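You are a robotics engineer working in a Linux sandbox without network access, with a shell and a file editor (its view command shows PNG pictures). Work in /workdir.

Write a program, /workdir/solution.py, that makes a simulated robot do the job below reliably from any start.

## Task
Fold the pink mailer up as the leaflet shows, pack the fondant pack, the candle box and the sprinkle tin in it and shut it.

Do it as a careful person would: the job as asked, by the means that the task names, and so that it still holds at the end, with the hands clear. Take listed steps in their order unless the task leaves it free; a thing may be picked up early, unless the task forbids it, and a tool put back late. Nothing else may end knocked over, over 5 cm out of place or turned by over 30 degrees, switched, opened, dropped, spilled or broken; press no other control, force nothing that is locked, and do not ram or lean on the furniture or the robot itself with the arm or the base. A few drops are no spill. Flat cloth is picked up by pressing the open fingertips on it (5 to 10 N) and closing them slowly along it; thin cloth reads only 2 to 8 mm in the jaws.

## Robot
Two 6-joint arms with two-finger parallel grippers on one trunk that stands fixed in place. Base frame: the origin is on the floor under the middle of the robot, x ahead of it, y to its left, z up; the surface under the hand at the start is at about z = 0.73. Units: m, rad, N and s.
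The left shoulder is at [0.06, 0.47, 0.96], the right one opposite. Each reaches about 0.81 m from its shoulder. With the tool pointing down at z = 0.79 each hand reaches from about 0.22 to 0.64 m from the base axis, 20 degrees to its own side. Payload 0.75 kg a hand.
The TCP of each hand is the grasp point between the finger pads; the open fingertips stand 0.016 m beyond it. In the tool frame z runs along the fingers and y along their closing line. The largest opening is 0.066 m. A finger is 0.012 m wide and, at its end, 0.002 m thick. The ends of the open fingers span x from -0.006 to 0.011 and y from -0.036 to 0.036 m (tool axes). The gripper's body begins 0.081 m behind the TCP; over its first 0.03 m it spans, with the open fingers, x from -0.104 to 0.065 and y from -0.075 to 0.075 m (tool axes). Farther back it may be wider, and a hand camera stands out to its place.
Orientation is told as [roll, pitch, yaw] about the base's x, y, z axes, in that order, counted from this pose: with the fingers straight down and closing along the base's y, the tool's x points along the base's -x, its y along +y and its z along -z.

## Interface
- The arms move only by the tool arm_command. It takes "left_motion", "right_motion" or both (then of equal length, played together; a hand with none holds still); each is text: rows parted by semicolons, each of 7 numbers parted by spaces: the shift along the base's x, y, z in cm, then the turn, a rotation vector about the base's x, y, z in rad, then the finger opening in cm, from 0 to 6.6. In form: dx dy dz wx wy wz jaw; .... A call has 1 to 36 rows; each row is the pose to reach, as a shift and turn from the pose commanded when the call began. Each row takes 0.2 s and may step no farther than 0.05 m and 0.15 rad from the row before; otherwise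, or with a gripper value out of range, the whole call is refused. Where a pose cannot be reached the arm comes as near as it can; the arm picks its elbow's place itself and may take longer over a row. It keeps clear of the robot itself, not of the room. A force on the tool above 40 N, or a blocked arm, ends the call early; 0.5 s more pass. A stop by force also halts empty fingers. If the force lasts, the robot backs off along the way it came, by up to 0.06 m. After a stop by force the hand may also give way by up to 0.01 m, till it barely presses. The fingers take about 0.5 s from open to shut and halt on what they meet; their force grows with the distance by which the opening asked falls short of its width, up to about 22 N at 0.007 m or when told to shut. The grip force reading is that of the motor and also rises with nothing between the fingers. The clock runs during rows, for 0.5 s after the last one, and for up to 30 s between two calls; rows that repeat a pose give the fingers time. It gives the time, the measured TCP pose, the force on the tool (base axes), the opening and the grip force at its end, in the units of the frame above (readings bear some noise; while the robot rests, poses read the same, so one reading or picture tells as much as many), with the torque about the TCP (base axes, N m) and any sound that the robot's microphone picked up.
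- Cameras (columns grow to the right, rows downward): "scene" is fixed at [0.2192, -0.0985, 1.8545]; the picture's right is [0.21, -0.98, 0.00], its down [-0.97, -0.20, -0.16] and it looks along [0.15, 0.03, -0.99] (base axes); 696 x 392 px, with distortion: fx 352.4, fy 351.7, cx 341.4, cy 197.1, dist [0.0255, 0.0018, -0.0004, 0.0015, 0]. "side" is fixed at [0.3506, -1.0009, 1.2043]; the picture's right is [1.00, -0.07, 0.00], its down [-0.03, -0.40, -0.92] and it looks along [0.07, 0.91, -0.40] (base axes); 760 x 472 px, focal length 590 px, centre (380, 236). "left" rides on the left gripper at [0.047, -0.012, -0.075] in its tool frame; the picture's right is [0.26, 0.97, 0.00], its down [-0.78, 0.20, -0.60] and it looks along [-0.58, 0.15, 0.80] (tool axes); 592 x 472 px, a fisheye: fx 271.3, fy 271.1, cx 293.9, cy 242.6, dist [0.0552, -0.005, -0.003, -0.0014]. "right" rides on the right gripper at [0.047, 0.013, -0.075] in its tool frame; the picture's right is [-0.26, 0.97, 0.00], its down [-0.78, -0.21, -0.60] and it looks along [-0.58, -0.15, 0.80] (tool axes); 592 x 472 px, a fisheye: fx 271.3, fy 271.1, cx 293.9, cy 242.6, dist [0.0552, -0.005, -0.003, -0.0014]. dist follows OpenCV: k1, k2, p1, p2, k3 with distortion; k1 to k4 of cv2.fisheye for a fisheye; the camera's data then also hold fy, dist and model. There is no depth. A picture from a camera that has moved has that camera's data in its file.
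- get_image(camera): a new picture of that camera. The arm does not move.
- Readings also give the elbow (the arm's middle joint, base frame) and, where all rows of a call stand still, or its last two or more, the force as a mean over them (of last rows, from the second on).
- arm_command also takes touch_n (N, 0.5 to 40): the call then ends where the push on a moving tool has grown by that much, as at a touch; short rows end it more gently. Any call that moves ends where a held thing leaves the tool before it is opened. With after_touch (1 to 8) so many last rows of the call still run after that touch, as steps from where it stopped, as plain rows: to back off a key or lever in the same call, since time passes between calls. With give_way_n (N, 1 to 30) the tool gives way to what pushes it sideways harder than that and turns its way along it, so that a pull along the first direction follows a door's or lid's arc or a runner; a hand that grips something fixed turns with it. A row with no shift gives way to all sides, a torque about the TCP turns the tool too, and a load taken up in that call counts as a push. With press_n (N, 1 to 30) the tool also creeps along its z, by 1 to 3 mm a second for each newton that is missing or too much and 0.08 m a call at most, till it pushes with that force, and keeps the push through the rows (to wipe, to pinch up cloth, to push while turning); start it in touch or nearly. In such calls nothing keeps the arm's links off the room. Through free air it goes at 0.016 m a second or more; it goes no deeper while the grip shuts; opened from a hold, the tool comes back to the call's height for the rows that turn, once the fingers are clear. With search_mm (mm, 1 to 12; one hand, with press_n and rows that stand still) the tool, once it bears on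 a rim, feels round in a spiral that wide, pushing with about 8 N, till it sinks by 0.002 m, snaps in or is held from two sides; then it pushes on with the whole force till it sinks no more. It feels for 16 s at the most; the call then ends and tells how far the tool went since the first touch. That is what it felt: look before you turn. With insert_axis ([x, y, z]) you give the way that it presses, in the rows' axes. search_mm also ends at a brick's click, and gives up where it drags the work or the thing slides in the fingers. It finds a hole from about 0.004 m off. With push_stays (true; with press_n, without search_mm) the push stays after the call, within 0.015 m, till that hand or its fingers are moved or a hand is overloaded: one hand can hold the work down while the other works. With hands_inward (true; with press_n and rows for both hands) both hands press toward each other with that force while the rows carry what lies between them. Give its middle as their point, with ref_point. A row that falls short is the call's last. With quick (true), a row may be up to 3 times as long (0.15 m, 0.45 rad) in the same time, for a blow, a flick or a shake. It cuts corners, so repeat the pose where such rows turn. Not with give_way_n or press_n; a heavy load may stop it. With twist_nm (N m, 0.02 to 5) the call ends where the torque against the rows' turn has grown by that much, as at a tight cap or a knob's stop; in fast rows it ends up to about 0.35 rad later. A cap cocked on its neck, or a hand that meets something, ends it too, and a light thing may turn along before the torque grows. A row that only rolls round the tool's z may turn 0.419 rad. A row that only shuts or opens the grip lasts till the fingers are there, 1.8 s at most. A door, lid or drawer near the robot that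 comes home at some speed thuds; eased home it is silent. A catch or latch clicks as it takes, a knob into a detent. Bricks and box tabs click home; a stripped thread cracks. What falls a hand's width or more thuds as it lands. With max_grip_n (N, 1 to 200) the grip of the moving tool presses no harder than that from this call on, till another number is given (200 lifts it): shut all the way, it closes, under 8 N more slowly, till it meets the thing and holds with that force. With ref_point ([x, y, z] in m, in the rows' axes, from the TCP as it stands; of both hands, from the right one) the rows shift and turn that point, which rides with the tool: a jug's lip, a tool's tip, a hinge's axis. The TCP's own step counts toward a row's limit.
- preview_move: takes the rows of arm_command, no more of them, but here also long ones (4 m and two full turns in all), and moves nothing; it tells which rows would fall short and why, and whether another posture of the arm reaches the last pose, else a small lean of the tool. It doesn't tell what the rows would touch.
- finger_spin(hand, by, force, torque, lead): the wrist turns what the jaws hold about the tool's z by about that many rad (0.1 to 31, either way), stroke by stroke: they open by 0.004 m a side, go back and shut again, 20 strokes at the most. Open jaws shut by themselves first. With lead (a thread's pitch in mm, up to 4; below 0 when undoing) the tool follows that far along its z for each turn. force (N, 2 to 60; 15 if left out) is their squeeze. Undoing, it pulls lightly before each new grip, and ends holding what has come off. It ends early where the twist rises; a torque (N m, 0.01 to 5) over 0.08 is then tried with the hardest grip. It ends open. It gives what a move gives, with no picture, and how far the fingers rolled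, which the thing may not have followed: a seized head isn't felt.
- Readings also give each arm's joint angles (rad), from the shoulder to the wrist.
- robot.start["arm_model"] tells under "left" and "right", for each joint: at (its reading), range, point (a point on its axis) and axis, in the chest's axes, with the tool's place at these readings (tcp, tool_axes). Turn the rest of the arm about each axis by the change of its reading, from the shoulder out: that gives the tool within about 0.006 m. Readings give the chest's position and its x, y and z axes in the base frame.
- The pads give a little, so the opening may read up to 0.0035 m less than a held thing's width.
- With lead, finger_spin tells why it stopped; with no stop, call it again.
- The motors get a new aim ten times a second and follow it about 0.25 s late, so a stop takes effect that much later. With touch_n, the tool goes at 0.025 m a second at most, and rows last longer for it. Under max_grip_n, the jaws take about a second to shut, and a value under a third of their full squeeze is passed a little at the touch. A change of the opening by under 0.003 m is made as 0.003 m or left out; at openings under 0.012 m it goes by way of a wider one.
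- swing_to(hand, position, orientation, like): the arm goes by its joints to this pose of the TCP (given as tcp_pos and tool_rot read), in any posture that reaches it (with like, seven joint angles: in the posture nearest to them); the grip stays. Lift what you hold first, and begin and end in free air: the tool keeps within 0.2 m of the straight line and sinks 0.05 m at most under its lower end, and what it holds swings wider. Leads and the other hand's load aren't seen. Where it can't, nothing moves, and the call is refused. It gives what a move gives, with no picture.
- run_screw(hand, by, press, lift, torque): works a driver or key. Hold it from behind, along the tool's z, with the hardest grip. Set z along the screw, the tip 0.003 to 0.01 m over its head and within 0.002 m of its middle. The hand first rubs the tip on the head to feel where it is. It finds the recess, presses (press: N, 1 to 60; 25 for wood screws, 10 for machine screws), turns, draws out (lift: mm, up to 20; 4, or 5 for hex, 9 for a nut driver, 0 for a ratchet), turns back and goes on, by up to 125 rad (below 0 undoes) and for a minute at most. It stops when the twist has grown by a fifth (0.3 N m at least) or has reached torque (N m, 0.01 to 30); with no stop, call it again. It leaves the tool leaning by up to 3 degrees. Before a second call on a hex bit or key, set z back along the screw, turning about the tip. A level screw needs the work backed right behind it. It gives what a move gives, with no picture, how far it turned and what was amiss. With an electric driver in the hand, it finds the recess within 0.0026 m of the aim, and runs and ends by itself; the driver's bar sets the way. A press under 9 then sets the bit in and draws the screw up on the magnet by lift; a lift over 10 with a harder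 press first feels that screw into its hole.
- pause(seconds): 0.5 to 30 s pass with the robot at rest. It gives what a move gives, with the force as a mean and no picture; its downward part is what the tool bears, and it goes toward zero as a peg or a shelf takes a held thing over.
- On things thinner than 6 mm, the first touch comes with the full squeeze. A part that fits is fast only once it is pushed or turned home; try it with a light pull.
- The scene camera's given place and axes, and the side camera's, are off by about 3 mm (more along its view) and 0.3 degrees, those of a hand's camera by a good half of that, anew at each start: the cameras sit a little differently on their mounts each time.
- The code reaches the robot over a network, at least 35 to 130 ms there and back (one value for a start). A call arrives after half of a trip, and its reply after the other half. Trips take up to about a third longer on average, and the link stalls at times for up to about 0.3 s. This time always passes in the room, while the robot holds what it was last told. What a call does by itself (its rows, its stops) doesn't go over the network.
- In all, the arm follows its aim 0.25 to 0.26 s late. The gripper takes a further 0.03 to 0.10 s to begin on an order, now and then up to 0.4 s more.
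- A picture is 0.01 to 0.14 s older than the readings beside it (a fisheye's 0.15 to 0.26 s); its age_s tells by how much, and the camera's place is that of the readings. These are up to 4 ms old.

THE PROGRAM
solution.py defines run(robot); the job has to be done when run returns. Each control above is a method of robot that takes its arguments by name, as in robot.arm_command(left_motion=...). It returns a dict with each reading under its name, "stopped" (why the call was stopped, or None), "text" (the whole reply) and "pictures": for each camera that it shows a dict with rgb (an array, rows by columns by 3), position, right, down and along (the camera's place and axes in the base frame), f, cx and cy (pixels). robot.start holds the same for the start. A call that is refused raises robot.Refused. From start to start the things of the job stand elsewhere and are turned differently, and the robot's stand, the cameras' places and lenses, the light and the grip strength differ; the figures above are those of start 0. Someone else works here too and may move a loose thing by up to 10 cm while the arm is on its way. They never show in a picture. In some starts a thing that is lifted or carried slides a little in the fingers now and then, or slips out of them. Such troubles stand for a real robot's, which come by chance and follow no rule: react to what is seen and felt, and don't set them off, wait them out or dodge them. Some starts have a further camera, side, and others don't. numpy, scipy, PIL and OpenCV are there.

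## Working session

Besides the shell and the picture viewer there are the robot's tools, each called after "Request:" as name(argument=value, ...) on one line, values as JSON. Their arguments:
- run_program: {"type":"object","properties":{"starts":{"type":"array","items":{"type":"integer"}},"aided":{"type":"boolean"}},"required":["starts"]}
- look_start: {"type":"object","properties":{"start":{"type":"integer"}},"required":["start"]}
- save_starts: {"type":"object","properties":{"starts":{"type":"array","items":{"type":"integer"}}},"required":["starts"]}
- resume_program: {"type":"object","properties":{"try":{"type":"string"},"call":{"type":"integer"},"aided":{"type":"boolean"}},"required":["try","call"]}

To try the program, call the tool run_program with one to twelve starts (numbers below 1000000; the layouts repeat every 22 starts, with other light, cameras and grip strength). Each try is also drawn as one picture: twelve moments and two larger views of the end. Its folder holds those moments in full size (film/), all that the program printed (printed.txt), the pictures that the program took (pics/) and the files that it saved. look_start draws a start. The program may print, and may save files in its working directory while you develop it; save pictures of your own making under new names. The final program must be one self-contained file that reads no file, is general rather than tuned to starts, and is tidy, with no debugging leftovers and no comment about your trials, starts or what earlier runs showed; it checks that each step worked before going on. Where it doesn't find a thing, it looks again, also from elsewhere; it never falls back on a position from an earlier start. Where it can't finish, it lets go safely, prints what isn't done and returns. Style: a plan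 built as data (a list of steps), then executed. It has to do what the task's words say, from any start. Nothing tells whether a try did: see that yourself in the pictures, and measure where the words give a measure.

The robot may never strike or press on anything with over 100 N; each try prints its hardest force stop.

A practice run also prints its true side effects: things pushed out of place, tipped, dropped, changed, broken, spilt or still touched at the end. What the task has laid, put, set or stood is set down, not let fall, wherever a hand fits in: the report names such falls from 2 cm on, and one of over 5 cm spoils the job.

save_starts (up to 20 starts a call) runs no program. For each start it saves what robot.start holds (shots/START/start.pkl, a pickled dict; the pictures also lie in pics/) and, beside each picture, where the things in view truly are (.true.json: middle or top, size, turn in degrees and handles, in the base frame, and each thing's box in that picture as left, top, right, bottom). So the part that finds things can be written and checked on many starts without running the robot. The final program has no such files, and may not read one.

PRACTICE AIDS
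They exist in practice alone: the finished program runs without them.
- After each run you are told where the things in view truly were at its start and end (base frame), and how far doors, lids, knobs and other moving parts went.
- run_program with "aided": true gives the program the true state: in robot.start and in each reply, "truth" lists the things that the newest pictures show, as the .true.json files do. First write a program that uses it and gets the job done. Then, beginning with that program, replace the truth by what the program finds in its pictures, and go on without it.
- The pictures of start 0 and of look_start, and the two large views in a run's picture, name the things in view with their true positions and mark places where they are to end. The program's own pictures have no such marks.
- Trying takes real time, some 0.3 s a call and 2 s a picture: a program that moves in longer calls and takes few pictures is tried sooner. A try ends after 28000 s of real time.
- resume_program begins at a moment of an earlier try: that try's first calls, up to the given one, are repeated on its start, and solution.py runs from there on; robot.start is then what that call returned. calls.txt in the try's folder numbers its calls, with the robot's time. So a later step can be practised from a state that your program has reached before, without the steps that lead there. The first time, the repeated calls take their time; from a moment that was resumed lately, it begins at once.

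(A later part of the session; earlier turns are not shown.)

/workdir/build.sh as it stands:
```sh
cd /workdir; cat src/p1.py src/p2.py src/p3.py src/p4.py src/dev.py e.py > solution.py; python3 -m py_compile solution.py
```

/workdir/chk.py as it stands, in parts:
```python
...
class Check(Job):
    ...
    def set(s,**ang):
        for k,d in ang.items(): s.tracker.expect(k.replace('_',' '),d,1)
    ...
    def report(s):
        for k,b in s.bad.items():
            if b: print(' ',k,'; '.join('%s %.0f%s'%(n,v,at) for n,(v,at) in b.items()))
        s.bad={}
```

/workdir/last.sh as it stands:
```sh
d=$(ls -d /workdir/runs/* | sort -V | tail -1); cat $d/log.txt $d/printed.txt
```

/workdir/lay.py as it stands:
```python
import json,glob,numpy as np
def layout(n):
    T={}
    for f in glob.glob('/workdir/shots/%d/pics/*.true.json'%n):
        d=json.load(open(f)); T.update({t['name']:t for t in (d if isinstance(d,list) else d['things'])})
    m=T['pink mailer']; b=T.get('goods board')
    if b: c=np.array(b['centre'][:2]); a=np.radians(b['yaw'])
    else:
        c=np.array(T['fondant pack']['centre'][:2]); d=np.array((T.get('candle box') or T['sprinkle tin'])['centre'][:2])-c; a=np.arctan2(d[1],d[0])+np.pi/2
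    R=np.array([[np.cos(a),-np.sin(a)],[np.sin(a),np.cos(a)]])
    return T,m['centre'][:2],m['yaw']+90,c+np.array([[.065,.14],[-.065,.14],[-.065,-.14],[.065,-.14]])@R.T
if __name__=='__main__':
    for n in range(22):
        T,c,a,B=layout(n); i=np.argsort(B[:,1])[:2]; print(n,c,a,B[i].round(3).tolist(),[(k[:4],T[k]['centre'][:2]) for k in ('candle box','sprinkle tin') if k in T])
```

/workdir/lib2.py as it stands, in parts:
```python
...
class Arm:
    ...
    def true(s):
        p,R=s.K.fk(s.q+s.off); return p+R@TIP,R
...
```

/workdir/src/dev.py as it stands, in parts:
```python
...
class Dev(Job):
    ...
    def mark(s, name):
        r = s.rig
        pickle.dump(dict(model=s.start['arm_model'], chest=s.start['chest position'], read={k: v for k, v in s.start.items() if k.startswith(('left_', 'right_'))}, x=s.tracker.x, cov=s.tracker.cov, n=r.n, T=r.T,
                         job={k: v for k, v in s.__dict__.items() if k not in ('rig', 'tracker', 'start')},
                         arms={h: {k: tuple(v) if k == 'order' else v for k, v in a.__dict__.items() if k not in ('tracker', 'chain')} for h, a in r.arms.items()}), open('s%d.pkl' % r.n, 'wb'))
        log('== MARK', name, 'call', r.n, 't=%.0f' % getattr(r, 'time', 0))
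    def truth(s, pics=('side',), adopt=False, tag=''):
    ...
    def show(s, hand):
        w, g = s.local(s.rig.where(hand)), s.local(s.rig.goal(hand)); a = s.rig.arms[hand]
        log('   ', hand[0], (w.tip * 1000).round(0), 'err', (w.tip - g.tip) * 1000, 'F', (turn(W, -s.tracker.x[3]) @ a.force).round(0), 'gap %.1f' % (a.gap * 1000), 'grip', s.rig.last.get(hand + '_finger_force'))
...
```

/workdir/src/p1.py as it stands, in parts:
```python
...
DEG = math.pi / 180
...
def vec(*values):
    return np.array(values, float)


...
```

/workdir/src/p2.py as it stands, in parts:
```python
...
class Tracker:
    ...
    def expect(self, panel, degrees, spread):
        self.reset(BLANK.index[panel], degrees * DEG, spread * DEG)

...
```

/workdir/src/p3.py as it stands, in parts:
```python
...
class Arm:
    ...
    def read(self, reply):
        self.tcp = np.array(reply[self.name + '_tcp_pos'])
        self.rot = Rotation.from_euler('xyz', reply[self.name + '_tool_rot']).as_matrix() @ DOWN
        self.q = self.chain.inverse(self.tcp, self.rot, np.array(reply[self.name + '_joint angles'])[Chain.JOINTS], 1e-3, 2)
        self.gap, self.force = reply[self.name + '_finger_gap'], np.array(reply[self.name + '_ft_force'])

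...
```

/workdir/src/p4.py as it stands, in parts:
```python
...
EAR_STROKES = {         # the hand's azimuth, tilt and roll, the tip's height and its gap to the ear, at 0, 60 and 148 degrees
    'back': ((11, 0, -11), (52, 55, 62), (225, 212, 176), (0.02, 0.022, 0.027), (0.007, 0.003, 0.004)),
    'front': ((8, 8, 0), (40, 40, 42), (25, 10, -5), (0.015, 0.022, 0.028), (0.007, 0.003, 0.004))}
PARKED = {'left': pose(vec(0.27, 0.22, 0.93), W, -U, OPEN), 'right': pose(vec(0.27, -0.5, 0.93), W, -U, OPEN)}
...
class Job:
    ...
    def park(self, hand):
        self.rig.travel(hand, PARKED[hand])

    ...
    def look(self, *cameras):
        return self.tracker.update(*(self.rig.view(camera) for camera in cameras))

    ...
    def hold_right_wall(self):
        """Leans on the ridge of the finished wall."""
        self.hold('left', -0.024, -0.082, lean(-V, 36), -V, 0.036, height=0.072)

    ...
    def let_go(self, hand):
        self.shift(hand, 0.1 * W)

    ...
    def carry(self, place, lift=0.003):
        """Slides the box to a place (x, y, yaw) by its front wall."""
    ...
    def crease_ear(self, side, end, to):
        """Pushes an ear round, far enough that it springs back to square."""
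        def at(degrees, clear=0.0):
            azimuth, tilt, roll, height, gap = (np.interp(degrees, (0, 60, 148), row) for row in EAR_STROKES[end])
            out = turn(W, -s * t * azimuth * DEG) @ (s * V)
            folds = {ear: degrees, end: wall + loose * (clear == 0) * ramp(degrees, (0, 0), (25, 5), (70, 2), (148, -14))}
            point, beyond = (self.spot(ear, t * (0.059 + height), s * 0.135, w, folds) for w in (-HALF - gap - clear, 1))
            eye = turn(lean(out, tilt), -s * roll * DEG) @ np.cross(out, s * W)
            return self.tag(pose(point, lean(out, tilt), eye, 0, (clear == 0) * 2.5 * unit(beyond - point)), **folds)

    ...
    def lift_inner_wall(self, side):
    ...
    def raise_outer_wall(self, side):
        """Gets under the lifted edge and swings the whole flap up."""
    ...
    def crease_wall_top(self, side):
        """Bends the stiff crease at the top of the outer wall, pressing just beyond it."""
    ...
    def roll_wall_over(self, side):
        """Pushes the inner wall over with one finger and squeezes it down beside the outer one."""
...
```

```bash
cd /workdir && cat src/dev.py e.py; cat chk.py | head -150
```

```text
# ---------------------------------------------------------------- dev harness
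import pickle, os, traceback
np.set_printoptions(precision=1, suppress=True, linewidth=200)
LOG = open('log.txt', 'w')
def log(*a): print(*a, file=LOG, flush=True)
TRUE = {'front': 'front wall', 'back': 'back wall', 'lid': 'lid', 'tuck': 'tuck flap'}
for _s in HANDS: TRUE.update({_s + ' front ear': _s + ' front ear', _s + ' back ear': _s + ' back ear', _s + ' wing': _s + ' lid wing', _s + ' outer': _s + ' outer wall', _s + ' top': _s + ' wall top', _s + ' inner': _s + ' inner wall'})
def short(n): return ''.join(w[0] for w in n.split()) if ' ' in n else n
SEEN = set()
class DevRig(Rig):
    n = 0; verbose = True
    def call(s, control, **a):
        r = Rig.call(s, control, **a); s.n += 1; s.time = r.get('time_s') or getattr(s, 'time', 0)
        if 'left_finger_force' in r: s.last = r
        if control == 'get_image':
            for t in r.get('truth', []): s.T[t['name'].replace('pink mailer ', '')] = t; s.fresh.add(t['name'].replace('pink mailer ', ''))
        for l in r.get('text', '').split('\n'):
            k = l.split(':')[0].strip()
            if l.strip() and not k.startswith(('left_', 'right_', 'left joints', 'right joints', 'time_s', 'chest', 'truth')) and l[:25] not in SEEN and control != 'get_image':
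                log('   TEXT', s.n, l[:200])
                if not any(w in l.lower() for w in ('click', 'thud', 'sound', 'heard')): SEEN.add(l[:25])
        return r
    def trim(s, hand, *a):
        e = lambda: (s.where(hand).tip - s.goal(hand).tip) * 1000
        e0 = e(); n = s.n; Rig.trim(s, hand, *a)
        if s.verbose: log('      trim', e0, s.n - n, e())
    def view(s, camera):
        v = Rig.view(s, camera); arm = s.arms.get(camera); s.nv = getattr(s, 'nv', 0) + 1
        s.saved.append(dict(n=s.n, camera=camera, picture=v.picture, arm=arm and dict(q=arm.q, tcp=arm.tcp, rot=arm.rot, gap=arm.gap), x=s.tracker.x.copy(), cov=s.tracker.cov.copy(), T=dict(s.T)))
        return v
class Dev(Job):
    fine = False; watch = ()
    def __init__(s, robot, state=None):
        st = dict(robot.start)
        if state:
            S = pickle.load(open('/workdir/runs/' + state, 'rb')); robot.start['arm_model'] = S['model']; robot.start.setdefault('chest position', S['chest'])
            for k, v in S['read'].items(): robot.start.setdefault(k, v)
        Job.__init__(s, robot); r = s.rig; r.__class__ = DevRig; r.T = {}; r.fresh = set(); r.saved = []; s.start = robot.start
        if state:
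            s.tracker.x[:], s.tracker.cov = S['x'], S['cov']; r.n = S['n']; r.T = S['T']; s.__dict__.update(S['job'])
            for h in HANDS: r.arms[h].__dict__.update(S['arms'][h]); r.arms[h].order = Pose(*r.arms[h].order)
    def mark(s, name):
        r = s.rig
        pickle.dump(dict(model=s.start['arm_model'], chest=s.start['chest position'], read={k: v for k, v in s.start.items() if k.startswith(('left_', 'right_'))}, x=s.tracker.x, cov=s.tracker.cov, n=r.n, T=r.T,
                         job={k: v for k, v in s.__dict__.items() if k not in ('rig', 'tracker', 'start')},
                         arms={h: {k: tuple(v) if k == 'order' else v for k, v in a.__dict__.items() if k not in ('tracker', 'chain')} for h, a in r.arms.items()}), open('s%d.pkl' % r.n, 'wb'))
        log('== MARK', name, 'call', r.n, 't=%.0f' % getattr(r, 'time', 0))
    def truth(s, pics=('side',), adopt=False, tag=''):
        r = s.rig; r.fresh = set()
        for c in pics: r.call('get_image', camera=c)
        m = r.T.get('pink mailer')
        if not m: return
        ang = {n: r.T[t]['now'] for n, t in TRUE.items() if t in r.fresh}
        log('   TRUE' + tag, '(%.3f %.3f %d)' % (*m['centre'][:2], m['yaw'] + 90), 'tilt %d' % m['tilt'] if m['tilt'] else '', ' '.join(('%s=%.1f' if s.fine else '%s=%.0f') % (short(n), d) for n, d in ang.items() if abs(d) > 5))
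        if adopt:
            for n, d in ang.items(): s.tracker.expect(n, d, 1.0)
    def look(s, *cameras):
        s.rig.fresh = set(); shown, ok = Job.look(s, *cameras); r = s.rig; m = r.T.get('pink mailer'); x = s.tracker.x; e = ''
        if m:
            d = np.r_[(x[:2] - m['centre'][:2]) * 1000, x[3] / DEG - m['yaw'] - 90]
            e = (str(d) if abs(d).max() > 9 else '') + ' ' + ' '.join('%s %.0f/%.0f' % (short(n), s.tracker.angle(n), r.T[t]['now']) for n, t in TRUE.items() if t in r.fresh and (abs(s.tracker.angle(n) - r.T[t]['now']) > 4 or n in s.watch))
        if e.strip() or ok.sum() < .6 * shown.sum() or ok.sum() < 30: log('   look', '+'.join(cameras), '%d/%d' % (ok.sum(), shown.sum()), e)
        return shown, ok
    def go(s, hand, *poses, **o):
        t = Job.go(s, hand, *poses, **o)
        if s.rig.verbose and (np.any(poses[-1].push) or o.get('pace', 1) < .015): s.show(hand)
        return t
    def show(s, hand):
        w, g = s.local(s.rig.where(hand)), s.local(s.rig.goal(hand)); a = s.rig.arms[hand]
        log('   ', hand[0], (w.tip * 1000).round(0), 'err', (w.tip - g.tip) * 1000, 'F', (turn(W, -s.tracker.x[3]) @ a.force).round(0), 'gap %.1f' % (a.gap * 1000), 'grip', s.rig.last.get(hand + '_finger_force'))
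    def wait(s, t):
        Job.wait(s, t); s.truth(tag='@wait')
    def probe(s): s.truth(('side',), tag='@probe'); s.show('right')
    def begin(s):
        for h in ('right', 'left'): s.rig.anchor(h)
        for h in HANDS: s.park(h)
        hv = [s.rig.view(h) for h in HANDS]
        for v in hv: s.tracker.calibrate(v)
        v = s.rig.view('scene'); q = s.tracker.search(v); s.tracker.update(v); s.tracker.update(*hv)
def run(robot):
    j = Dev(robot, STATE)
    try: script(j)
    except Failed as e: log('FAILED', e, traceback.format_exc().split('\n')[-6:-2:2])
    except Exception: log(traceback.format_exc()[-900:])
    finally: pickle.dump(j.rig.saved, open('views.pkl', 'wb'))
STATE = '042_start4/s336.pkl'
def script(j):
    j.rig.verbose = False; j.watch = (); j.fine = True
    j.roll_wall_over('right'); j.truth(('side', 'scene')); j.mark('rolled')
    j.let_go_of_back_wall(); j.park('left'); j.park('right'); j.truth(('side', 'scene'), adopt=True); j.mark('free')
"""design checker: ideal execution with clearance checks.  from chk import *; j=Check(cx,cy,a); j.step(); j.report()"""
import pickle,types,sys
from scipy.spatial import cKDTree
for f in ('p1','p2','p3','p4'): exec(compile(open('/workdir/src/%s.py'%f).read(),f,'exec'))
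np.set_printoptions(precision=2,suppress=True,linewidth=200)
def _box(x,y,z,d=0.008):
    g=[np.linspace(a,b,max(2,int(abs(b-a)/d)+1)) for a,b in (x,y,z)]; P=np.stack(np.meshgrid(*g,indexing='ij'),-1); m=np.ones(P.shape[:3],bool); m[1:-1,1:-1,1:-1]=0; return P[m]
PARTS={'rail':_box((-.03,.03),(-.075,.075),(-.111,-.081)),'d405':_box((-.104,-.03),(-.025,.025),(-.13,-.081)),'eye':_box((.03,.065),(-.03,.03),(-.10,-.062)),'wrist':_box((-.03,.03),(-.04,.04),(-.22,-.111))}
def cloud(gap):
    P=[];L=[]
    for s in (1,-1):
        for d in np.arange(0,0.098,0.004):
            e=min(d,.06); t=.002+e*.38
            q=[(x,s*(gap/2+y),.016-d) for x in np.linspace(-.001-min(d*.14+max(0,d-.04)*.5,.025),.0085+e*.31,3+int(d/.008)) for y in (0,t)]; P+=q; L+=['tip' if d<.025 else 'finger']*len(q)
    for k,v in PARTS.items(): P+=list(v); L+=[k]*len(v)
    return np.array(P),np.array(L)
CL={}
TAGS={}
class Stub:
    def __init__(s): s.start=pickle.load(open('/workdir/shots/0/start.pkl','rb'))
class CRig(Rig):
    def call(s,*a,**k): return {'text':'','stopped':None}
    def where(s,h): return s.goal(h)
    def swing(s,h,o,like): s.arms[h].q=s.arms[h].aim
    def move(s,hand,goals,pace=0.04,stay=0,free=False,**o):
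        arm=s.arms[hand]; last=s.goal(hand); f=sys._getframe()
        while f.f_code.co_name in ('move','go','travel','shift','<lambda>','let_go','park'): f=f.f_back
        key='%s:%d %s'%(f.f_code.co_name,f.f_lineno,hand[0]); x=s.tracker.x; self_x=x.copy()
        for g in goals:
            sh,an=apart(last,g); n=math.ceil(max(sh/.015,an/.2,.5)); x0=x.copy(); tag=TAGS.get(id(g.tip),(None,{}))[1]
            for k,p in enumerate(between(last,g,n)):
                for nm,d in tag.items(): i=BLANK.index[nm]; x[i]=x0[i]+(d*DEG-x0[i])*(k+1)/n
                q0=arm.aim; arm.next_order(p); arm.q=arm.aim; arm.gap=arm.jaw; s.job.check(key,hand,p,tag,abs(arm.aim-q0).max())
            last=g
        return ''
class Check(Job):
    def __init__(s,cx,cy,a,**ang):
        s.rig=CRig(Stub()); s.rig.job=s; s.tracker=s.rig.tracker; s.tracker.x[[0,1,3]]=cx,cy,a*DEG; s.bad={}; s.set(**ang)
        for h,arm in s.rig.arms.items(): p=PARKED[h]; arm.q=arm.aim=arm.chain.posture(p.tip-p.rot@TIP,p.rot)
    def set(s,**ang):
        for k,d in ang.items(): s.tracker.expect(k.replace('_',' '),d,1)
    def tag(s,p,**folds): p=p._replace(tip=p.tip.copy()); TAGS[id(p.tip)]=(p,{k.replace('_',' '):v for k,v in folds.items()}); return p
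    def placed(s,p,place=None):
        q=Job.placed(s,p,place)
        if id(p.tip) in TAGS: TAGS[id(q.tip)]=(q,TAGS[id(p.tip)][1])
        return q
    def look(s,*c): return np.ones(17)*50,np.ones(17)*50
    def pts(s,h):
        arm=s.rig.arms[h]; k=round(arm.jaw*200)
        if k not in CL: CL[k]=cloud(k/200)
        p,R,J,_=arm.chain.joints(arm.aim); return CL[k][0]@R.T+p,CL[k][1],np.linspace(J[2],J[4],14),J
    def check(s,key,h,p,tag,dq):
        b=s.bad.setdefault(key,{}); at=(' @%d'%list(tag.values())[0]) if tag else ''
        def note(k,v):
            if v<b.get(k,(9e9,))[0]: b[k]=(v,at)
        arm=s.rig.arms[h]; q=arm.aim; P,L,F,J=s.pts(h); r=np.linalg.norm(J[4]-J[1]); e=np.linalg.norm(s.rig.goal(h).tip-p.tip)
        if r>.595 or e>1e-3: note('REACH',-(r+e)*1000)
        m=np.minimum(q-arm.chain.limits[:,0],arm.chain.limits[:,1]-q)
        if m.min()<.1: note('LIMIT%d'%m.argmin(),m.min()/DEG)
        if abs(q[4])<.25: note('q5',abs(q[4])/DEG)
        d=np.linalg.norm(np.maximum(np.c_[P[:,0]-.18,np.abs(P[:,2]-.803)-.03],0),axis=1)
        if d.min()<.012: note('plate-'+L[d.argmin()],d.min()*1000)
        body=(L!='tip')&(L!='finger'); d=P[body,2].min()-TABLE
        if d<.012: note('table',d*1000)
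        P2,L2,F2,_=s.pts(other(h)); T=cKDTree(P); d,i=T.query(P2,distance_upper_bound=.02)
        if d.min()<.015: note('hands %s-%s'%(L[i[d.argmin()]],L2[d.argmin()]),d.min()*1000)
        d=min(T.query(F2)[0].min(),cKDTree(P2).query(F)[0].min())-.035
        if d<.015: note('forearm',d*1000)
        rots,shifts,_=BLANK.place(s.tracker.x); PP=np.vstack([P,F]); LL=np.r_[L,['forearm']*len(F)]; pad=(LL=='forearm')*.035
        for nm,pl,R,t in zip(BLANK.names,BLANK.planes,rots,shifts):
            d=(((PP-t)@R)@pl[:,:3].T-pl[:,3]).max(1)-pad; flat=abs(R[2,2])>.99 and t[2]<.74
            d[(LL=='tip')&(flat or any(nm==k or k in nm or (k=='back' and nm in('lid','tuck')) or k[:5] in('left ','right') and k.split()[1] in('inner','outer') and nm.split()[-1] in('inner','outer','top') for k in tag))]=1
            if d.min()<(.02 if LL[d.argmin()]=="forearm" else .006): note('%s/%s'%(nm,LL[d.argmin()]),d.min()*1000)
    def report(s):
        for k,b in s.bad.items():
            if b: print(' ',k,'; '.join('%s %.0f%s'%(n,v,at) for n,(v,at) in b.items()))
        s.bad={}
```

```bash
cd /workdir && ls runs/045_start4 runs/045_start4/film | head -40; cat c1.py | head -40; cat feas.py | head -40; cat c2.py | head -30; cat mont.py; python3 lay.py
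```

```text
runs/045_start4:
calls.txt
film
film.png
log.txt
pics
printed.txt
s357.pkl
s364.pkl
solution.py
views.pkl

runs/045_start4/film:
00_587s.png
01_587s.png
02_587s.png
03_587s.png
04_587s.png
05_615s.png
06_615s.png
07_630s.png
08_630s.png
09_630s.png
10_630s.png
11_630s.png
from chk import *
for c in ((.36,-.21,190),(.36,-.21,195),(.38,-.21,192),(.38,-.21,197),(.36,-.18,195),(.38,-.18,195)):
  j=Check(*c,back=90,front=88,right_outer=90,right_top=82,right_inner=98,right_back_ear=90,right_front_ear=90,left_back_ear=90,left_front_ear=90,left_outer=47,left_top=50,left_inner=21); print(c)
  j.hold_right_wall(); j.roll_wall_over('left')
  print({k:round(min(b[k][0] for b in j.bad.values() if k in b)) for k in {k for b in j.bad.values() for k in b} if 'tip' not in k and 'finger' not in k})
"""feasibility maps: record a step's poses in the mailer frame, then IK margins over places"""
from chk import *
class Rec(Check):
    def __init__(s,**ang):
        Check.__init__(s,0,0,0,**ang); s.seg=[]; s.last={}; r=s.rig
        def travel(h,p): s.seg.append((h,[p])); s.last[h]=p
        def move(h,goals,**o):
            seg=[g for g in s.seg if g[0]==h][-1][1]
            for g in goals:
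                sh,an=apart(s.last[h],g); seg+=between(s.last[h],g,math.ceil(max(an/.3,.5))); s.last[h]=g
            return ''
        r.travel,r.move,r.goal,r.where=travel,move,(lambda h:s.last[h]),(lambda h:s.last[h]); r.trim=r.anchor=lambda *a:None; s.tracker.touch=lambda *a:None
    def take(s):
        out=[]
        for h,ps in s.seg:
            keep=[ps[0]]
            for p in ps[1:]:
                sh,an=apart(keep[-1],p)
                if sh>.02 or an>.2: keep.append(p)
            out.append((h,keep))
        s.seg=[]; return out
J=Check(.36,-.27,0); CLD={}
def margin(segs,place):
    m={}; place=vec(*place)*(1,1,DEG)
    for h,poses in segs:
        ch=J.rig.arms[h].chain; q=None
        for p in poses:
            p=Job.placed(J,moved(p,-TABLE*W),place); tcp=p.tip-p.rot@TIP
            if q is None:
                lim=ch.limits; ch.limits=np.tile([-9,9],(6,1)); q=ch.posture(tcp,p.rot); ch.limits=lim
                if q is None: return -9,h[0]+'X'
            else: q=ch.inverse(tcp,p.rot,q,steps=10)
            j=ch.joints(q)[2]; k=round(p.jaw*100); Q=(CLD.setdefault(k,cloud(k/100)[0][::3]) -TIP)@p.rot.T+p.tip if k in CLD or CLD.setdefault(k,cloud(k/100)[0][::3]) is not None else 0
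            l=np.minimum(q-ch.limits[:,0],ch.limits[:,1]-q)
            n={'s':(abs(q[4])-.15)*10,'j%d'%(l.argmin()+1):l.min()*(10 if l.argmin()>2 else 25),'r':(.598-np.linalg.norm(j[4]-j[1]))*100,
               'p':(np.linalg.norm(np.maximum(np.c_[Q[:,0]-.18,np.abs(Q[:,2]-.803)-.03],0),axis=1).min()-.012)*100}
            for k,v in n.items(): m[h[0]+k]=min(m.get(h[0]+k,9),v)
    k=min(m,key=m.get); return m[k],k
def table(steps,places):
    print(' '*18+' '.join('%-9s'%n[:9] for n in steps))
from feas import *
table(side_steps('left'),[(x,y,a) for a in (180,190,200,210) for x,y in ((.33,-.2),(.37,-.2),(.35,-.25),(.39,-.25))])
import sys,glob,cv2,numpy as np
# usage: mont.py pattern cols scale [x0 y0 x1 y1] [run]  (env R=run dir, I=python slice)
import os
d=os.environ.get('R') or sorted(glob.glob('/workdir/runs/*'),key=lambda x:int(os.path.basename(x).split('_')[0]))[-1]
f=sorted(sum([glob.glob(d+'/pics/*%s.png'%p) for p in sys.argv[1].split(',')],[]),key=lambda x:int(os.path.basename(x).split('_')[0]))
f=[x for x in f if not os.path.basename(x).startswith('000')]
if os.environ.get('I'): f=eval('f[%s]'%os.environ['I']) if ':' in os.environ['I'] else [f[i] for i in eval(os.environ['I']+',')]
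cols=int(sys.argv[2]); sc=float(sys.argv[3]); ims=[]
for x in f:
    i=cv2.imread(x); hand=x.endswith('left.png') or x.endswith('right.png')
    if hand: i=cv2.rotate(i,cv2.ROTATE_180)
    elif len(sys.argv)>7: a=[int(k) for k in sys.argv[4:8]]; i=i[a[1]:a[3],a[0]:a[2]]
    i=cv2.resize((255*(i/255.)**0.75).astype(np.uint8),None,fx=sc,fy=sc,interpolation=cv2.INTER_AREA if sc<1 else cv2.INTER_CUBIC)
    if ims and i.shape!=ims[0].shape:
        H,W=ims[0].shape[:2]; k=min(H/i.shape[0],W/i.shape[1]); i=cv2.resize(i,None,fx=k,fy=k,interpolation=cv2.INTER_AREA)[:H,:W]; o=ims[0]*0; o[:i.shape[0],:i.shape[1]]=i; i=o
    cv2.putText(i,os.path.basename(x)[:-4],(3,14),0,0.5,(0,255,255),1); ims.append(i)
while len(ims)%cols: ims.append(ims[0]*0)
o=np.vstack([np.hstack(ims[k:k+cols]) for k in range(0,len(ims),cols)]); cv2.imwrite('/workdir/v/a.png',o); print(d,o.shape)
0 [0.299, -0.285] -5.0 [[0.234, 0.01], [0.364, 0.017]] [('cand', [0.297, 0.063]), ('spri', [0.287, 0.243])]
1 [0.335, -0.217] -28.0 [[0.498, 0.071], [0.564, 0.183]] [('cand', [0.333, 0.244]), ('spri', [0.488, 0.153])]
2 [0.278, -0.087] -14.0 [[0.484, 0.092], [0.579, 0.181]] [('cand', [0.498, 0.173]), ('spri', [0.375, 0.305])]
3 [0.361, -0.303] 7.0 [[0.531, -0.009], [0.252, 0.013]] [('cand', [0.486, 0.06]), ('spri', [0.307, 0.074])]
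4 [0.371, -0.265] 1.0 [[0.556, 0.0], [0.682, 0.029]] [('cand', [0.568, 0.239]), ('spri', [0.609, 0.063])]
5 [0.372, -0.189] -15.0 [[0.51, 0.102], [0.39, 0.151]] [('cand', [0.537, 0.339]), ('spri', [0.469, 0.173])]
6 [0.339, -0.312] 1.0 [[0.597, -0.087], [0.467, -0.081]] [('cand', [0.534, -0.034]), ('spri', [0.542, 0.146])]
7 [0.306, -0.347] -56.0 [[0.36, -0.003], [0.268, 0.089]] [('cand', [0.477, 0.206]), ('spri', [0.35, 0.078])]
8 [0.371, -0.272] -16.0 [[0.23, 0.051], [0.509, 0.075]] [('cand', [0.274, 0.12]), ('spri', [0.454, 0.136])]
9 [0.438, -0.268] -29.0 [[0.464, 0.005], [0.582, 0.06]] [('cand', [0.503, 0.078]), ('spri', [0.426, 0.24])]
10 [0.288, -0.285] 2.0 [[0.514, 0.001], [0.257, 0.111]] [('cand', [0.493, 0.081]), ('spri', [0.328, 0.152])]
11 [0.4, -0.264] -42.0 [[0.23, 0.058], [0.485, 0.172]] [('cand', [0.249, 0.137]), ('spri', [0.413, 0.21])]
12 [0.366, -0.311] 15.0 [[0.578, -0.002], [0.31, 0.08]] [('cand', [0.549, 0.074]), ('spri', [0.377, 0.127])]
13 [0.347, -0.303] 11.0 [[0.481, -0.113], [0.6, -0.063]] [('cand', [0.521, -0.042]), ('spri', [0.451, 0.124])]
14 [0.28, -0.275] 6.0 [[0.433, 0.012], [0.514, 0.113]] [('cand', [0.434, 0.094]), ('spri', [0.293, 0.206])]
15 [0.419, -0.211] -20.0 [[0.53, 0.015], [0.655, 0.05]] [('cand', [0.53, 0.253]), ('spri', [0.579, 0.08])]
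16 [0.35, -0.341] -6.0 [[0.342, -0.049], [0.273, 0.061]] [('cand', [0.503, 0.128]), ('spri', [0.35, 0.033])]
17 [0.359, -0.189] -14.0 [[0.428, 0.097], [0.346, 0.198]] [('cand', [0.426, 0.179]), ('spri', [0.565, 0.293])]
18 [0.309, -0.138] 31.0 [[0.449, 0.105], [0.557, 0.177]] [('cand', [0.476, 0.183]), ('spri', [0.374, 0.331])]
19 [0.329, -0.326] -10.0 [[0.509, -0.053], [0.584, 0.054]] [('cand', [0.506, 0.03]), ('spri', [0.358, 0.132])]
20 [0.268, -0.295] 17.0 [[0.497, 0.036], [0.217, 0.046]] [('cand', [0.269, 0.109]), ('spri', [0.449, 0.103])]
21 [0.305, -0.291] 0.0 [[0.46, 0.004], [0.35, 0.073]] [('cand', [0.527, 0.233]), ('spri', [0.431, 0.081])]
```

View /workdir/start0/pics/000_scene.png

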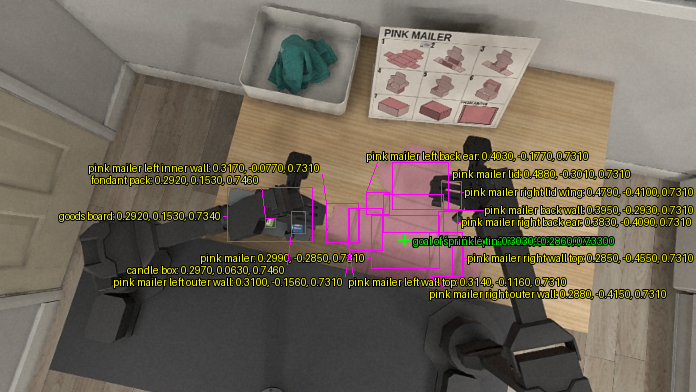

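```bash
cd /workdir && python3 - <<'E'
s=open('src/p4.py').read()
s=s.replace("""    'back': ((11, 0, -11), (52, 55, 62), (225, 212, 176), (0.02, 0.022, 0.027), (0.007, 0.003, 0.004)),
    'front': ((8, 8, 0), (40, 40, 42), (25, 10, -5), (0.015, 0.022, 0.028), (0.007, 0.003, 0.004))}""",
"""    'right back ear': ((11, 0, -11), (52, 55, 62), (225, 212, 176), (0.02, 0.022, 0.027), (0.007, 0.003, 0.004)),
    'left back ear': ((8, 11, -14), (54, 51, 60), (220, 207, 182), (0.013, 0.017, 0.024), (0.008, 0.003, 0.005)),
    'right front ear': ((8, 8, 0), (40, 40, 42), (25, 10, -5), (0.015, 0.022, 0.028), (0.007, 0.003, 0.004)),
    'left front ear': ((8, 8, 0), (40, 40, 42), (25, 10, -5), (0.015, 0.022, 0.028), (0.007, 0.003, 0.004))}""")
s=s.replace("for row in EAR_STROKES[end])","for row in EAR_STROKES[ear])")
open('src/p4.py','w').write(s)
E
cat > c1.py <<'E'
from chk import *
for c in ((.36,-.21,192),(.36,-.21,197)):
  j=Check(*c,back=90,front=88,right_outer=90,right_top=82,right_inner=98,right_back_ear=90,right_front_ear=90); print(c)
  j.hold_right_wall(); j.crease_ear('left','back',150); j.crease_ear('left','front',150); j.lift_inner_wall('left'); j.set(left_inner=14); j.raise_outer_wall('left'); j.crease_wall_top('left'); j.report()
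E
python3 c1.py
cat > e.py <<'E'
STATE = '045_start4/s364.pkl'
def script(j):
    j.rig.verbose = False; j.watch = (); j.fine = False
    j.carry(vec(.36, -.21, 193 * DEG), .006); j.park('right'); j.truth(('side', 'scene')); j.look('scene'); j.mark('turned')
    j.hold_right_wall(); j.show('left'); j.truth(('side',)); j.mark('held')
    j.crease_ear('left', 'back', 150); j.truth(('side',)); j.crease_ear('left', 'front', 150); j.truth(('side', 'scene')); j.mark('ears')
E
sh build.sh
```

```text
(0.36, -0.21, 192)
  hold:87 l right front ear/tip 3; right outer/tip 3; right top/tip -1; right inner/tip -1
  crease_ear:295 r table 8 @150; left back ear/finger 6 @0; left top/rail 5 @150; left inner/rail 6 @150; left front ear/eye 6 @150; left outer/rail 5 @150; left front ear/finger -0 @0; front/finger 4 @150
  crease_ear:298 r table 8 @150; left front ear/eye 2 @150; left outer/rail 5 @150; left top/rail 5 @150; left inner/rail 5 @150; left back ear/finger 6 @118
  lift_inner_wall:312 r left inner/tip -0
  crease_wall_top:356 r left inner/finger 1 @48
  crease_wall_top:358 r left inner/finger -1 @48
(0.36, -0.21, 197)
  hold:87 l right front ear/tip 3; right outer/tip 3; right top/tip -1; right inner/tip -1
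  crease_ear:295 r table 8 @150; left back ear/finger 6 @0; left top/rail 5 @150; left inner/rail 6 @150; left front ear/eye 6 @150; left outer/rail 5 @150; left front ear/finger -0 @0; front/finger 4 @150
  crease_ear:298 r table 8 @150; left front ear/eye 2 @150; left outer/rail 5 @150; left top/rail 5 @150; left inner/rail 5 @150; left back ear/finger 6 @118
  lift_inner_wall:312 r left inner/tip -0
  crease_wall_top:356 r left inner/finger 1 @48
  crease_wall_top:358 r left inner/finger -1 @48
```

Request:
resume_program(try="045_start4", call=364, aided=true)

```text
start 4: the program ran to its end; ended at 720 s after 42 calls; force stops 0; side effects: kit box right roll is still touched; picture: runs/046_start4/film.png
truly, at the start (base frame, m): pink mailer middle [0.371, -0.265, 0.731], turned -89.0 degrees; fondant pack middle [0.588, 0.151, 0.746], turned 8.0 degrees; pink mailer inside top [0.375, -0.265, 0.733], turned -89.0 degrees; candle box middle [0.568, 0.239, 0.746], turned 17.0 degrees; sprinkle tin middle [0.609, 0.063, 0.746], turned 13.0 degrees; pink mailer back wall middle [0.467, -0.263, 0.731], turned to 0.0 degrees (shut 90.0, open 0.0); pink mailer left outer wall middle [0.369, -0.135, 0.731], turned to -0.0 degrees (shut 90.0, open 0.0); pink mailer left back ear middle [0.463, -0.147, 0.731], turned to 0.0 degrees (shut 90.0, open 0.0); pink mailer left wall top middle [0.368, -0.095, 0.731], turned to 0.0 degrees (shut 90.0, open 0.0); pink mailer front wall middle [0.276, -0.267, 0.731], turned to -0.0 degrees (shut 90.0, open 0.0); pink mailer left front ear middle [0.275, -0.151, 0.731], turned to -0.0 degrees (shut 90.0, open 0.0); pink mailer left inner wall middle [0.367, -0.056, 0.731], turned to 0.0 degrees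 (shut 90.0, open 0.0); pink mailer lid middle [0.561, -0.261, 0.731], turned to 0.0 degrees (shut 90.0, open 0.0); pink mailer left lid wing middle [0.558, -0.152, 0.731], turned to 0.0 degrees (shut 90.0, open 0.0); pink mailer right back ear middle [0.468, -0.379, 0.731], turned to 0.0 degrees (shut 90.0, open 0.0); pink mailer right outer wall middle [0.374, -0.395, 0.731], turned to 0.0 degrees (shut 90.0, open 0.0)
truly, at the end (base frame, m): pink mailer middle [0.358, -0.213, 0.731], turned 102.0 degrees; fondant pack middle [0.588, 0.151, 0.746], turned 8.0 degrees; pink mailer inside top [0.354, -0.213, 0.733], turned 102.0 degrees; candle box middle [0.568, 0.239, 0.746], turned 17.0 degrees; sprinkle tin middle [0.609, 0.063, 0.746], turned 13.0 degrees; pink mailer right wall top middle [0.339, -0.125, 0.804], turned to 94.2 degrees (shut 90.0, open 0.0); pink mailer right front ear middle [0.372, -0.118, 0.768], turned to 90.0 degrees (shut 90.0, open 0.0); pink mailer right outer wall middle [0.339, -0.122, 0.768], turned to 90.4 degrees (shut 90.0, open 0.0); pink mailer right inner wall middle [0.34, -0.128, 0.768], turned to 86.1 degrees (shut 90.0, open 0.0); pink mailer right back ear middle [0.308, -0.131, 0.767], turned to 90.0 degrees (shut 90.0, open 0.0); pink mailer left wall top middle [0.393, -0.379, 0.732], turned to 0.5 degrees (shut 90.0, open 0.0); pink mailer left front ear middle [0.409, -0.29, 0.768], turned to 97.6 degrees (shut 90.0, open 0.0); pink mailer left outer wall middle [0.385, -0.34, 0.732], turned to -0.0 degrees (shut 90.0, open 0.0); pink mailer right lid wing middle [0.279, -0.118, 0.862], turned to 1.2 degrees (shut 90.0, open 0.0); pink mailer left inner wall middle [0.401, -0.417, 0.732], turned to 0.1 degrees (shut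 90.0, open 0.0); pink mailer left back ear middle [0.345, -0.308, 0.767], turned to 88.9 degrees (shut 90.0, open 0.0)
truly, parts that move: pink mailer back wall turns from 90 (shut) to 0 (open) degrees: 0 at the start, 0 to 90.2 on the way, 90.1 at the end; pink mailer left outer wall turns from 90 (shut) to 0 (open) degrees: -0 at the start, -0 to 0.2 on the way, -0 at the end; pink mailer left back ear turns from 90 (shut) to 0 (open) degrees: 0 at the start, -0.8 to 149.9 on the way, 88.9 at the end; pink mailer left wall top turns from 90 (shut) to 0 (open) degrees: 0 at the start, 0 to 0.6 on the way, 0.5 at the end; pink mailer front wall turns from 90 (shut) to 0 (open) degrees: -0 at the start, -0 to 88 on the way, 87.9 at the end; pink mailer left front ear turns from 90 (shut) to 0 (open) degrees: -0 at the start, -0.9 to 164.5 on the way, 97.6 at the end; pink mailer left inner wall turns from 90 (shut) to 0 (open) degrees: 0 at the start, 0 to 0.1 on the way, 0.1 at the end; pink mailer lid turns from 90 (shut) to 0 (open) degrees: 0 at the start, 0 to 1.4 on the way, 0.4 at the end
```

```bash
cd /workdir && sh last.sh
```

```text
   TRUE (0.357 -0.211 192)  front=88 back=90
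== MARK turned call 378 t=652
    l [-25. -83.  78.] err [-0.8 -0.7  2.7] F [  6. -21.  30.] gap 35.7 grip 0.1
   TRUE (0.358 -0.212 192)  front=88 back=90 rfe=90 ro=90 rt=94 ri=86
== MARK held call 383 t=660
   look right 130/132  rt 81/94 ri 99/86
   TRUE@wait (0.358 -0.212 192)  front=88 back=90 lbe=150 rfe=90 ro=90 rt=94 ri=86
   look right+left 241/278  rt 81/94 ri 99/86
   TRUE (0.358 -0.212 192)  front=88 lbe=89 rfe=90 ro=90 rt=94 ri=86
   look right 65/77  rt 81/94 ri 99/86
   TRUE@wait (0.358 -0.213 192)  front=88 back=90 lfe=164 lbe=89 rfe=90 rbe=90 ro=90 rt=94 ri=86
   look right+left 234/261  rt 81/94 ri 99/86
   TRUE (0.358 -0.213 192)  lfe=98 lbe=89 rfe=90 rbe=90 ro=90 rt=94 ri=86
== MARK ears call 406 t=719
```

```bash
cd /workdir && ls runs | tail -3
I=-6: python3 mont.py side 3 0.6
```

```text
044_start4
045_start4
046_start4
/workdir/runs/046_start4 (566, 1368, 3)
```

View /workdir/v/a.png

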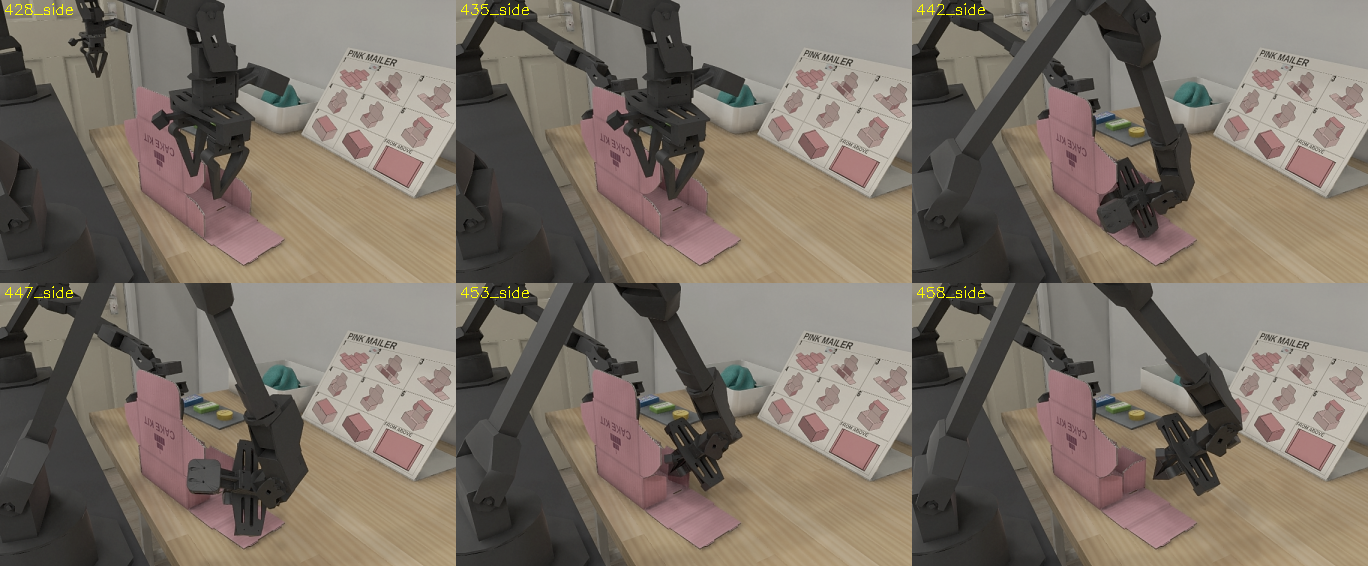

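```bash
cd /workdir && cat > e.py <<'E'
STATE = '046_start4/s406.pkl'
def script(j):
    j.rig.verbose = False; j.watch = (); j.fine = False
    j.tracker.expect('right top', 90, 3); j.tracker.expect('right inner', 90, 3)
    j.lift_inner_wall('left'); j.truth(('side',)); j.mark('inner')
    j.raise_outer_wall('left'); j.truth(('side',)); j.mark('outer')
    j.crease_wall_top('left'); j.truth(('side',)); j.mark('top')
    j.roll_wall_over('left'); j.truth(('side', 'scene'))
    j.let_go('left'); j.park('left'); j.park('right'); j.truth(('side', 'scene'), adopt=True); j.mark('box')
E
sh build.sh
```

```text
(no output)
```

Request:
resume_program(try="046_start4", call=406, aided=true)

```text
start 4: the program ran to its end; ended at 828 s after 65 calls; force stops 0; side effects: none; picture: runs/047_start4/film.png
truly, at the start (base frame, m): pink mailer middle [0.371, -0.265, 0.731], turned -89.0 degrees; fondant pack middle [0.588, 0.151, 0.746], turned 8.0 degrees; pink mailer inside top [0.375, -0.265, 0.733], turned -89.0 degrees; candle box middle [0.568, 0.239, 0.746], turned 17.0 degrees; sprinkle tin middle [0.609, 0.063, 0.746], turned 13.0 degrees; pink mailer back wall middle [0.467, -0.263, 0.731], turned to 0.0 degrees (shut 90.0, open 0.0); pink mailer left outer wall middle [0.369, -0.135, 0.731], turned to -0.0 degrees (shut 90.0, open 0.0); pink mailer left back ear middle [0.463, -0.147, 0.731], turned to 0.0 degrees (shut 90.0, open 0.0); pink mailer left wall top middle [0.368, -0.095, 0.731], turned to 0.0 degrees (shut 90.0, open 0.0); pink mailer front wall middle [0.276, -0.267, 0.731], turned to -0.0 degrees (shut 90.0, open 0.0); pink mailer left front ear middle [0.275, -0.151, 0.731], turned to -0.0 degrees (shut 90.0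, open 0.0); pink mailer left inner wall middle [0.367, -0.056, 0.731], turned to 0.0 degrees (shut 90.0, open 0.0); pink mailer lid middle [0.561, -0.261, 0.731], turned to 0.0 degrees (shut 90.0, open 0.0); pink mailer left lid wing middle [0.558, -0.152, 0.731], turned to 0.0 degrees (shut 90.0, open 0.0); pink mailer right back ear middle [0.468, -0.379, 0.731], turned to 0.0 degrees (shut 90.0, open 0.0); pink mailer right outer wall middle [0.374, -0.395, 0.731], turned to 0.0 degrees (shut 90.0, open 0.0)
truly, at the end (base frame, m): pink mailer middle [0.358, -0.213, 0.731], turned 102.0 degrees; fondant pack middle [0.588, 0.151, 0.746], turned 8.0 degrees; pink mailer inside top [0.354, -0.213, 0.733], turned 102.0 degrees; candle box middle [0.568, 0.239, 0.746], turned 17.0 degrees; sprinkle tin middle [0.609, 0.063, 0.746], turned 13.0 degrees; pink mailer left lid wing middle [0.324, -0.332, 0.862], turned to 0.8 degrees (shut 90.0, open 0.0); pink mailer left wall top middle [0.377, -0.301, 0.805], turned to 81.3 degrees (shut 90.0, open 0.0); pink mailer tuck flap middle [0.302, -0.225, 0.952], turned to 0.8 degrees (shut 90.0, open 0.0); pink mailer left outer wall middle [0.378, -0.304, 0.768], turned to 89.7 degrees (shut 90.0, open 0.0); pink mailer lid middle [0.301, -0.225, 0.862], turned to 0.4 degrees (shut 90.0, open 0.0); pink mailer left inner wall middle [0.376, -0.297, 0.77], turned to 98.1 degrees (shut 90.0, open 0.0); pink mailer left front ear middle [0.409, -0.294, 0.767], turned to 89.6 degrees (shut 90.0, open 0.0); pink mailer back wall middle [0.3, -0.225, 0.768], turned to 90.1 degrees (shut 90.0, open 0.0); pink mailer right lid wing middle [0.279, -0.118, 0.862], turned to 1.1 degrees (shut 90.0, open 0.0); pink mailer right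 wall top middle [0.339, -0.124, 0.804], turned to 93.3 degrees (shut 90.0, open 0.0); pink mailer front wall middle [0.416, -0.2, 0.768], turned to 89.3 degrees (shut 90.0, open 0.0)
truly, parts that move: pink mailer back wall turns from 90 (shut) to 0 (open) degrees: 0 at the start, 0 to 90.2 on the way, 90.1 at the end; pink mailer left outer wall turns from 90 (shut) to 0 (open) degrees: -0 at the start, -0 to 90.4 on the way, 89.7 at the end; pink mailer left back ear turns from 90 (shut) to 0 (open) degrees: 0 at the start, -0.8 to 149.9 on the way, 89.5 at the end; pink mailer left wall top turns from 90 (shut) to 0 (open) degrees: 0 at the start, 0 to 98.8 on the way, 81.3 at the end; pink mailer front wall turns from 90 (shut) to 0 (open) degrees: -0 at the start, -0 to 89.3 on the way, 89.3 at the end; pink mailer left front ear turns from 90 (shut) to 0 (open) degrees: -0 at the start, -0.9 to 164.5 on the way, 89.6 at the end; pink mailer left inner wall turns from 90 (shut) to 0 (open) degrees: 0 at the start, 0 to 110.2 on the way, 98.1 at the end; pink mailer lid turns from 90 (shut) to 0 (open) degrees: 0 at the start, 0 to 1.3 on the way, 0.4 at the end
```

```bash
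cd /workdir && sh last.sh
```

```text
   look right 90/100  rt 90/94
   look right 49/60  rt 90/94
   look right 75/109  lt -0/16 li 49/31 rt 90/94
   TRUE@wait (0.358 -0.213 192)  front=88 lfe=98 lbe=89 lt=16 li=31 rfe=90 ro=90 rt=94 ri=86
   look right+left+scene 393/448  lt -1/4 li 21/14 rt 90/94
   TRUE (0.358 -0.213 192)  front=88 back=90 li=14 rfe=90 rbe=90 ro=90 rt=94 ri=86
== MARK inner call 427 t=750
   look right 109/119  lt -2/4 li 21/14 rt 90/94
   TRUE@wait (0.358 -0.213 192)  lfe=98 lo=85 lt=11 li=23 rfe=90 rbe=90 ro=90 rt=94 ri=86
   look right+left+scene 456/518  lt -1/5 li 22/15 rt 90/94
   TRUE (0.358 -0.213 192)  front=88 back=90 li=15 rfe=90 rbe=90 ro=90 rt=94 ri=86
== MARK outer call 439 t=772
   look right 68/97  lt -1/5 li 22/15 rt 90/94
   TRUE@probe (0.358 -0.213 192)  lfe=98 lbe=90 lo=90 lt=48 li=28 rfe=90 rbe=90 ro=90 rt=94 ri=86
    r [-18.  79.  84.] err [-0.2  0.3 -2.2] F [-1.  4.  8.] gap 0.0 grip 25.9
   TRUE@wait (0.358 -0.213 192)  lfe=97 lbe=89 lo=86 lt=86 li=31 rfe=90 rbe=90 ro=90 rt=94 ri=86
   TRUE@probe (0.358 -0.213 192)  lfe=97 lbe=89 lo=86 lt=86 li=31 rfe=90 rbe=90 ro=90 rt=94 ri=86
    r [-16.  74.  71.] err [ 2.  -2.6 -4.2] F [-1. -2. 10.] gap 0.0 grip 25.6
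   look right+scene 184/206  lt 45/50 li 21/15 rt 90/94
   TRUE (0.358 -0.213 192)  front=89 lo=50 lt=50 li=15 rfe=90 rbe=90 ro=90 rt=94 ri=86
== MARK top call 454 t=800
   look right 73/78  lt 45/50 li 21/15 rt 90/94
   TRUE@probe (0.358 -0.213 192)  lfe=90 lbe=90 lo=90 lt=70 li=110 rfe=90 rbe=90 ro=90 rt=94 ri=86
    r [-19.  91.  18.] err [-0.6  0.5 -3. ] F [-9. -3. -9.] gap 8.7 grip 9.2
   TEXT 461 heard: click, click
   TRUE@probe (0.358 -0.213 192)  lfe=90 lbe=90 lo=90 lt=81 li=99 rfe=90 rbe=90 ro=90 rt=94 ri=86
    r [-19.  91.  12.] err [-0.7  0.9 -1.3] F [-2. -1. 23.] gap 8.4 grip 30.6
   TRUE (0.358 -0.213 192)  lfe=90 lo=90 lt=81 li=98 rfe=90 rbe=90 ro=90 rt=94 ri=86
   TRUE (0.358 -0.213 192)  front=89 back=90 lfe=90 lo=90 lt=81 li=98 rt=93
== MARK box call 471 t=828
```

```bash
cd /workdir
cat lay.py; python3 - <<'E'
import json,glob
f=sorted(glob.glob('/workdir/shots/4/pics/*scene*.true.json'))[0]
d=json.load(open(f))
for t in (d if isinstance(d,list) else d.get('things',d)):
    if 'mailer' not in t['name'] or 'inside' in t['name']: print(t)
E
```

```text
import json,glob,numpy as np
def layout(n):
    T={}
    for f in glob.glob('/workdir/shots/%d/pics/*.true.json'%n):
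        d=json.load(open(f)); T.update({t['name']:t for t in (d if isinstance(d,list) else d['things'])})
    m=T['pink mailer']; b=T.get('goods board')
    if b: c=np.array(b['centre'][:2]); a=np.radians(b['yaw'])
    else:
        c=np.array(T['fondant pack']['centre'][:2]); d=np.array((T.get('candle box') or T['sprinkle tin'])['centre'][:2])-c; a=np.arctan2(d[1],d[0])+np.pi/2
    R=np.array([[np.cos(a),-np.sin(a)],[np.sin(a),np.cos(a)]])
    return T,m['centre'][:2],m['yaw']+90,c+np.array([[.065,.14],[-.065,.14],[-.065,-.14],[.065,-.14]])@R.T
if __name__=='__main__':
    for n in range(22):
        T,c,a,B=layout(n); i=np.argsort(B[:,1])[:2]; print(n,c,a,B[i].round(3).tolist(),[(k[:4],T[k]['centre'][:2]) for k in ('candle box','sprinkle tin') if k in T])
{'name': 'fondant pack', 'centre': [0.588, 0.151, 0.746], 'size': [0.075, 0.046, 0.017], 'yaw': 8.0, 'tilt': 0, 'foot_top_z': [0.738, 0.755], 'box': [219, 289, 253, 315]}
{'name': 'pink mailer inside', 'top': [0.375, -0.265, 0.733], 'size': [0.142, 0.091], 'yaw': -89.0}
{'name': 'candle box', 'centre': [0.568, 0.239, 0.746], 'size': [0.085, 0.045, 0.017], 'yaw': 17.0, 'tilt': 0, 'foot_top_z': [0.738, 0.755], 'box': [208, 327, 246, 351]}
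{'name': 'sprinkle tin', 'centre': [0.609, 0.063, 0.746], 'size': [0.05, 0.05, 0.017], 'yaw': 13.0, 'tilt': 0, 'foot_top_z': [0.738, 0.755], 'box': [235, 257, 255, 277]}
```

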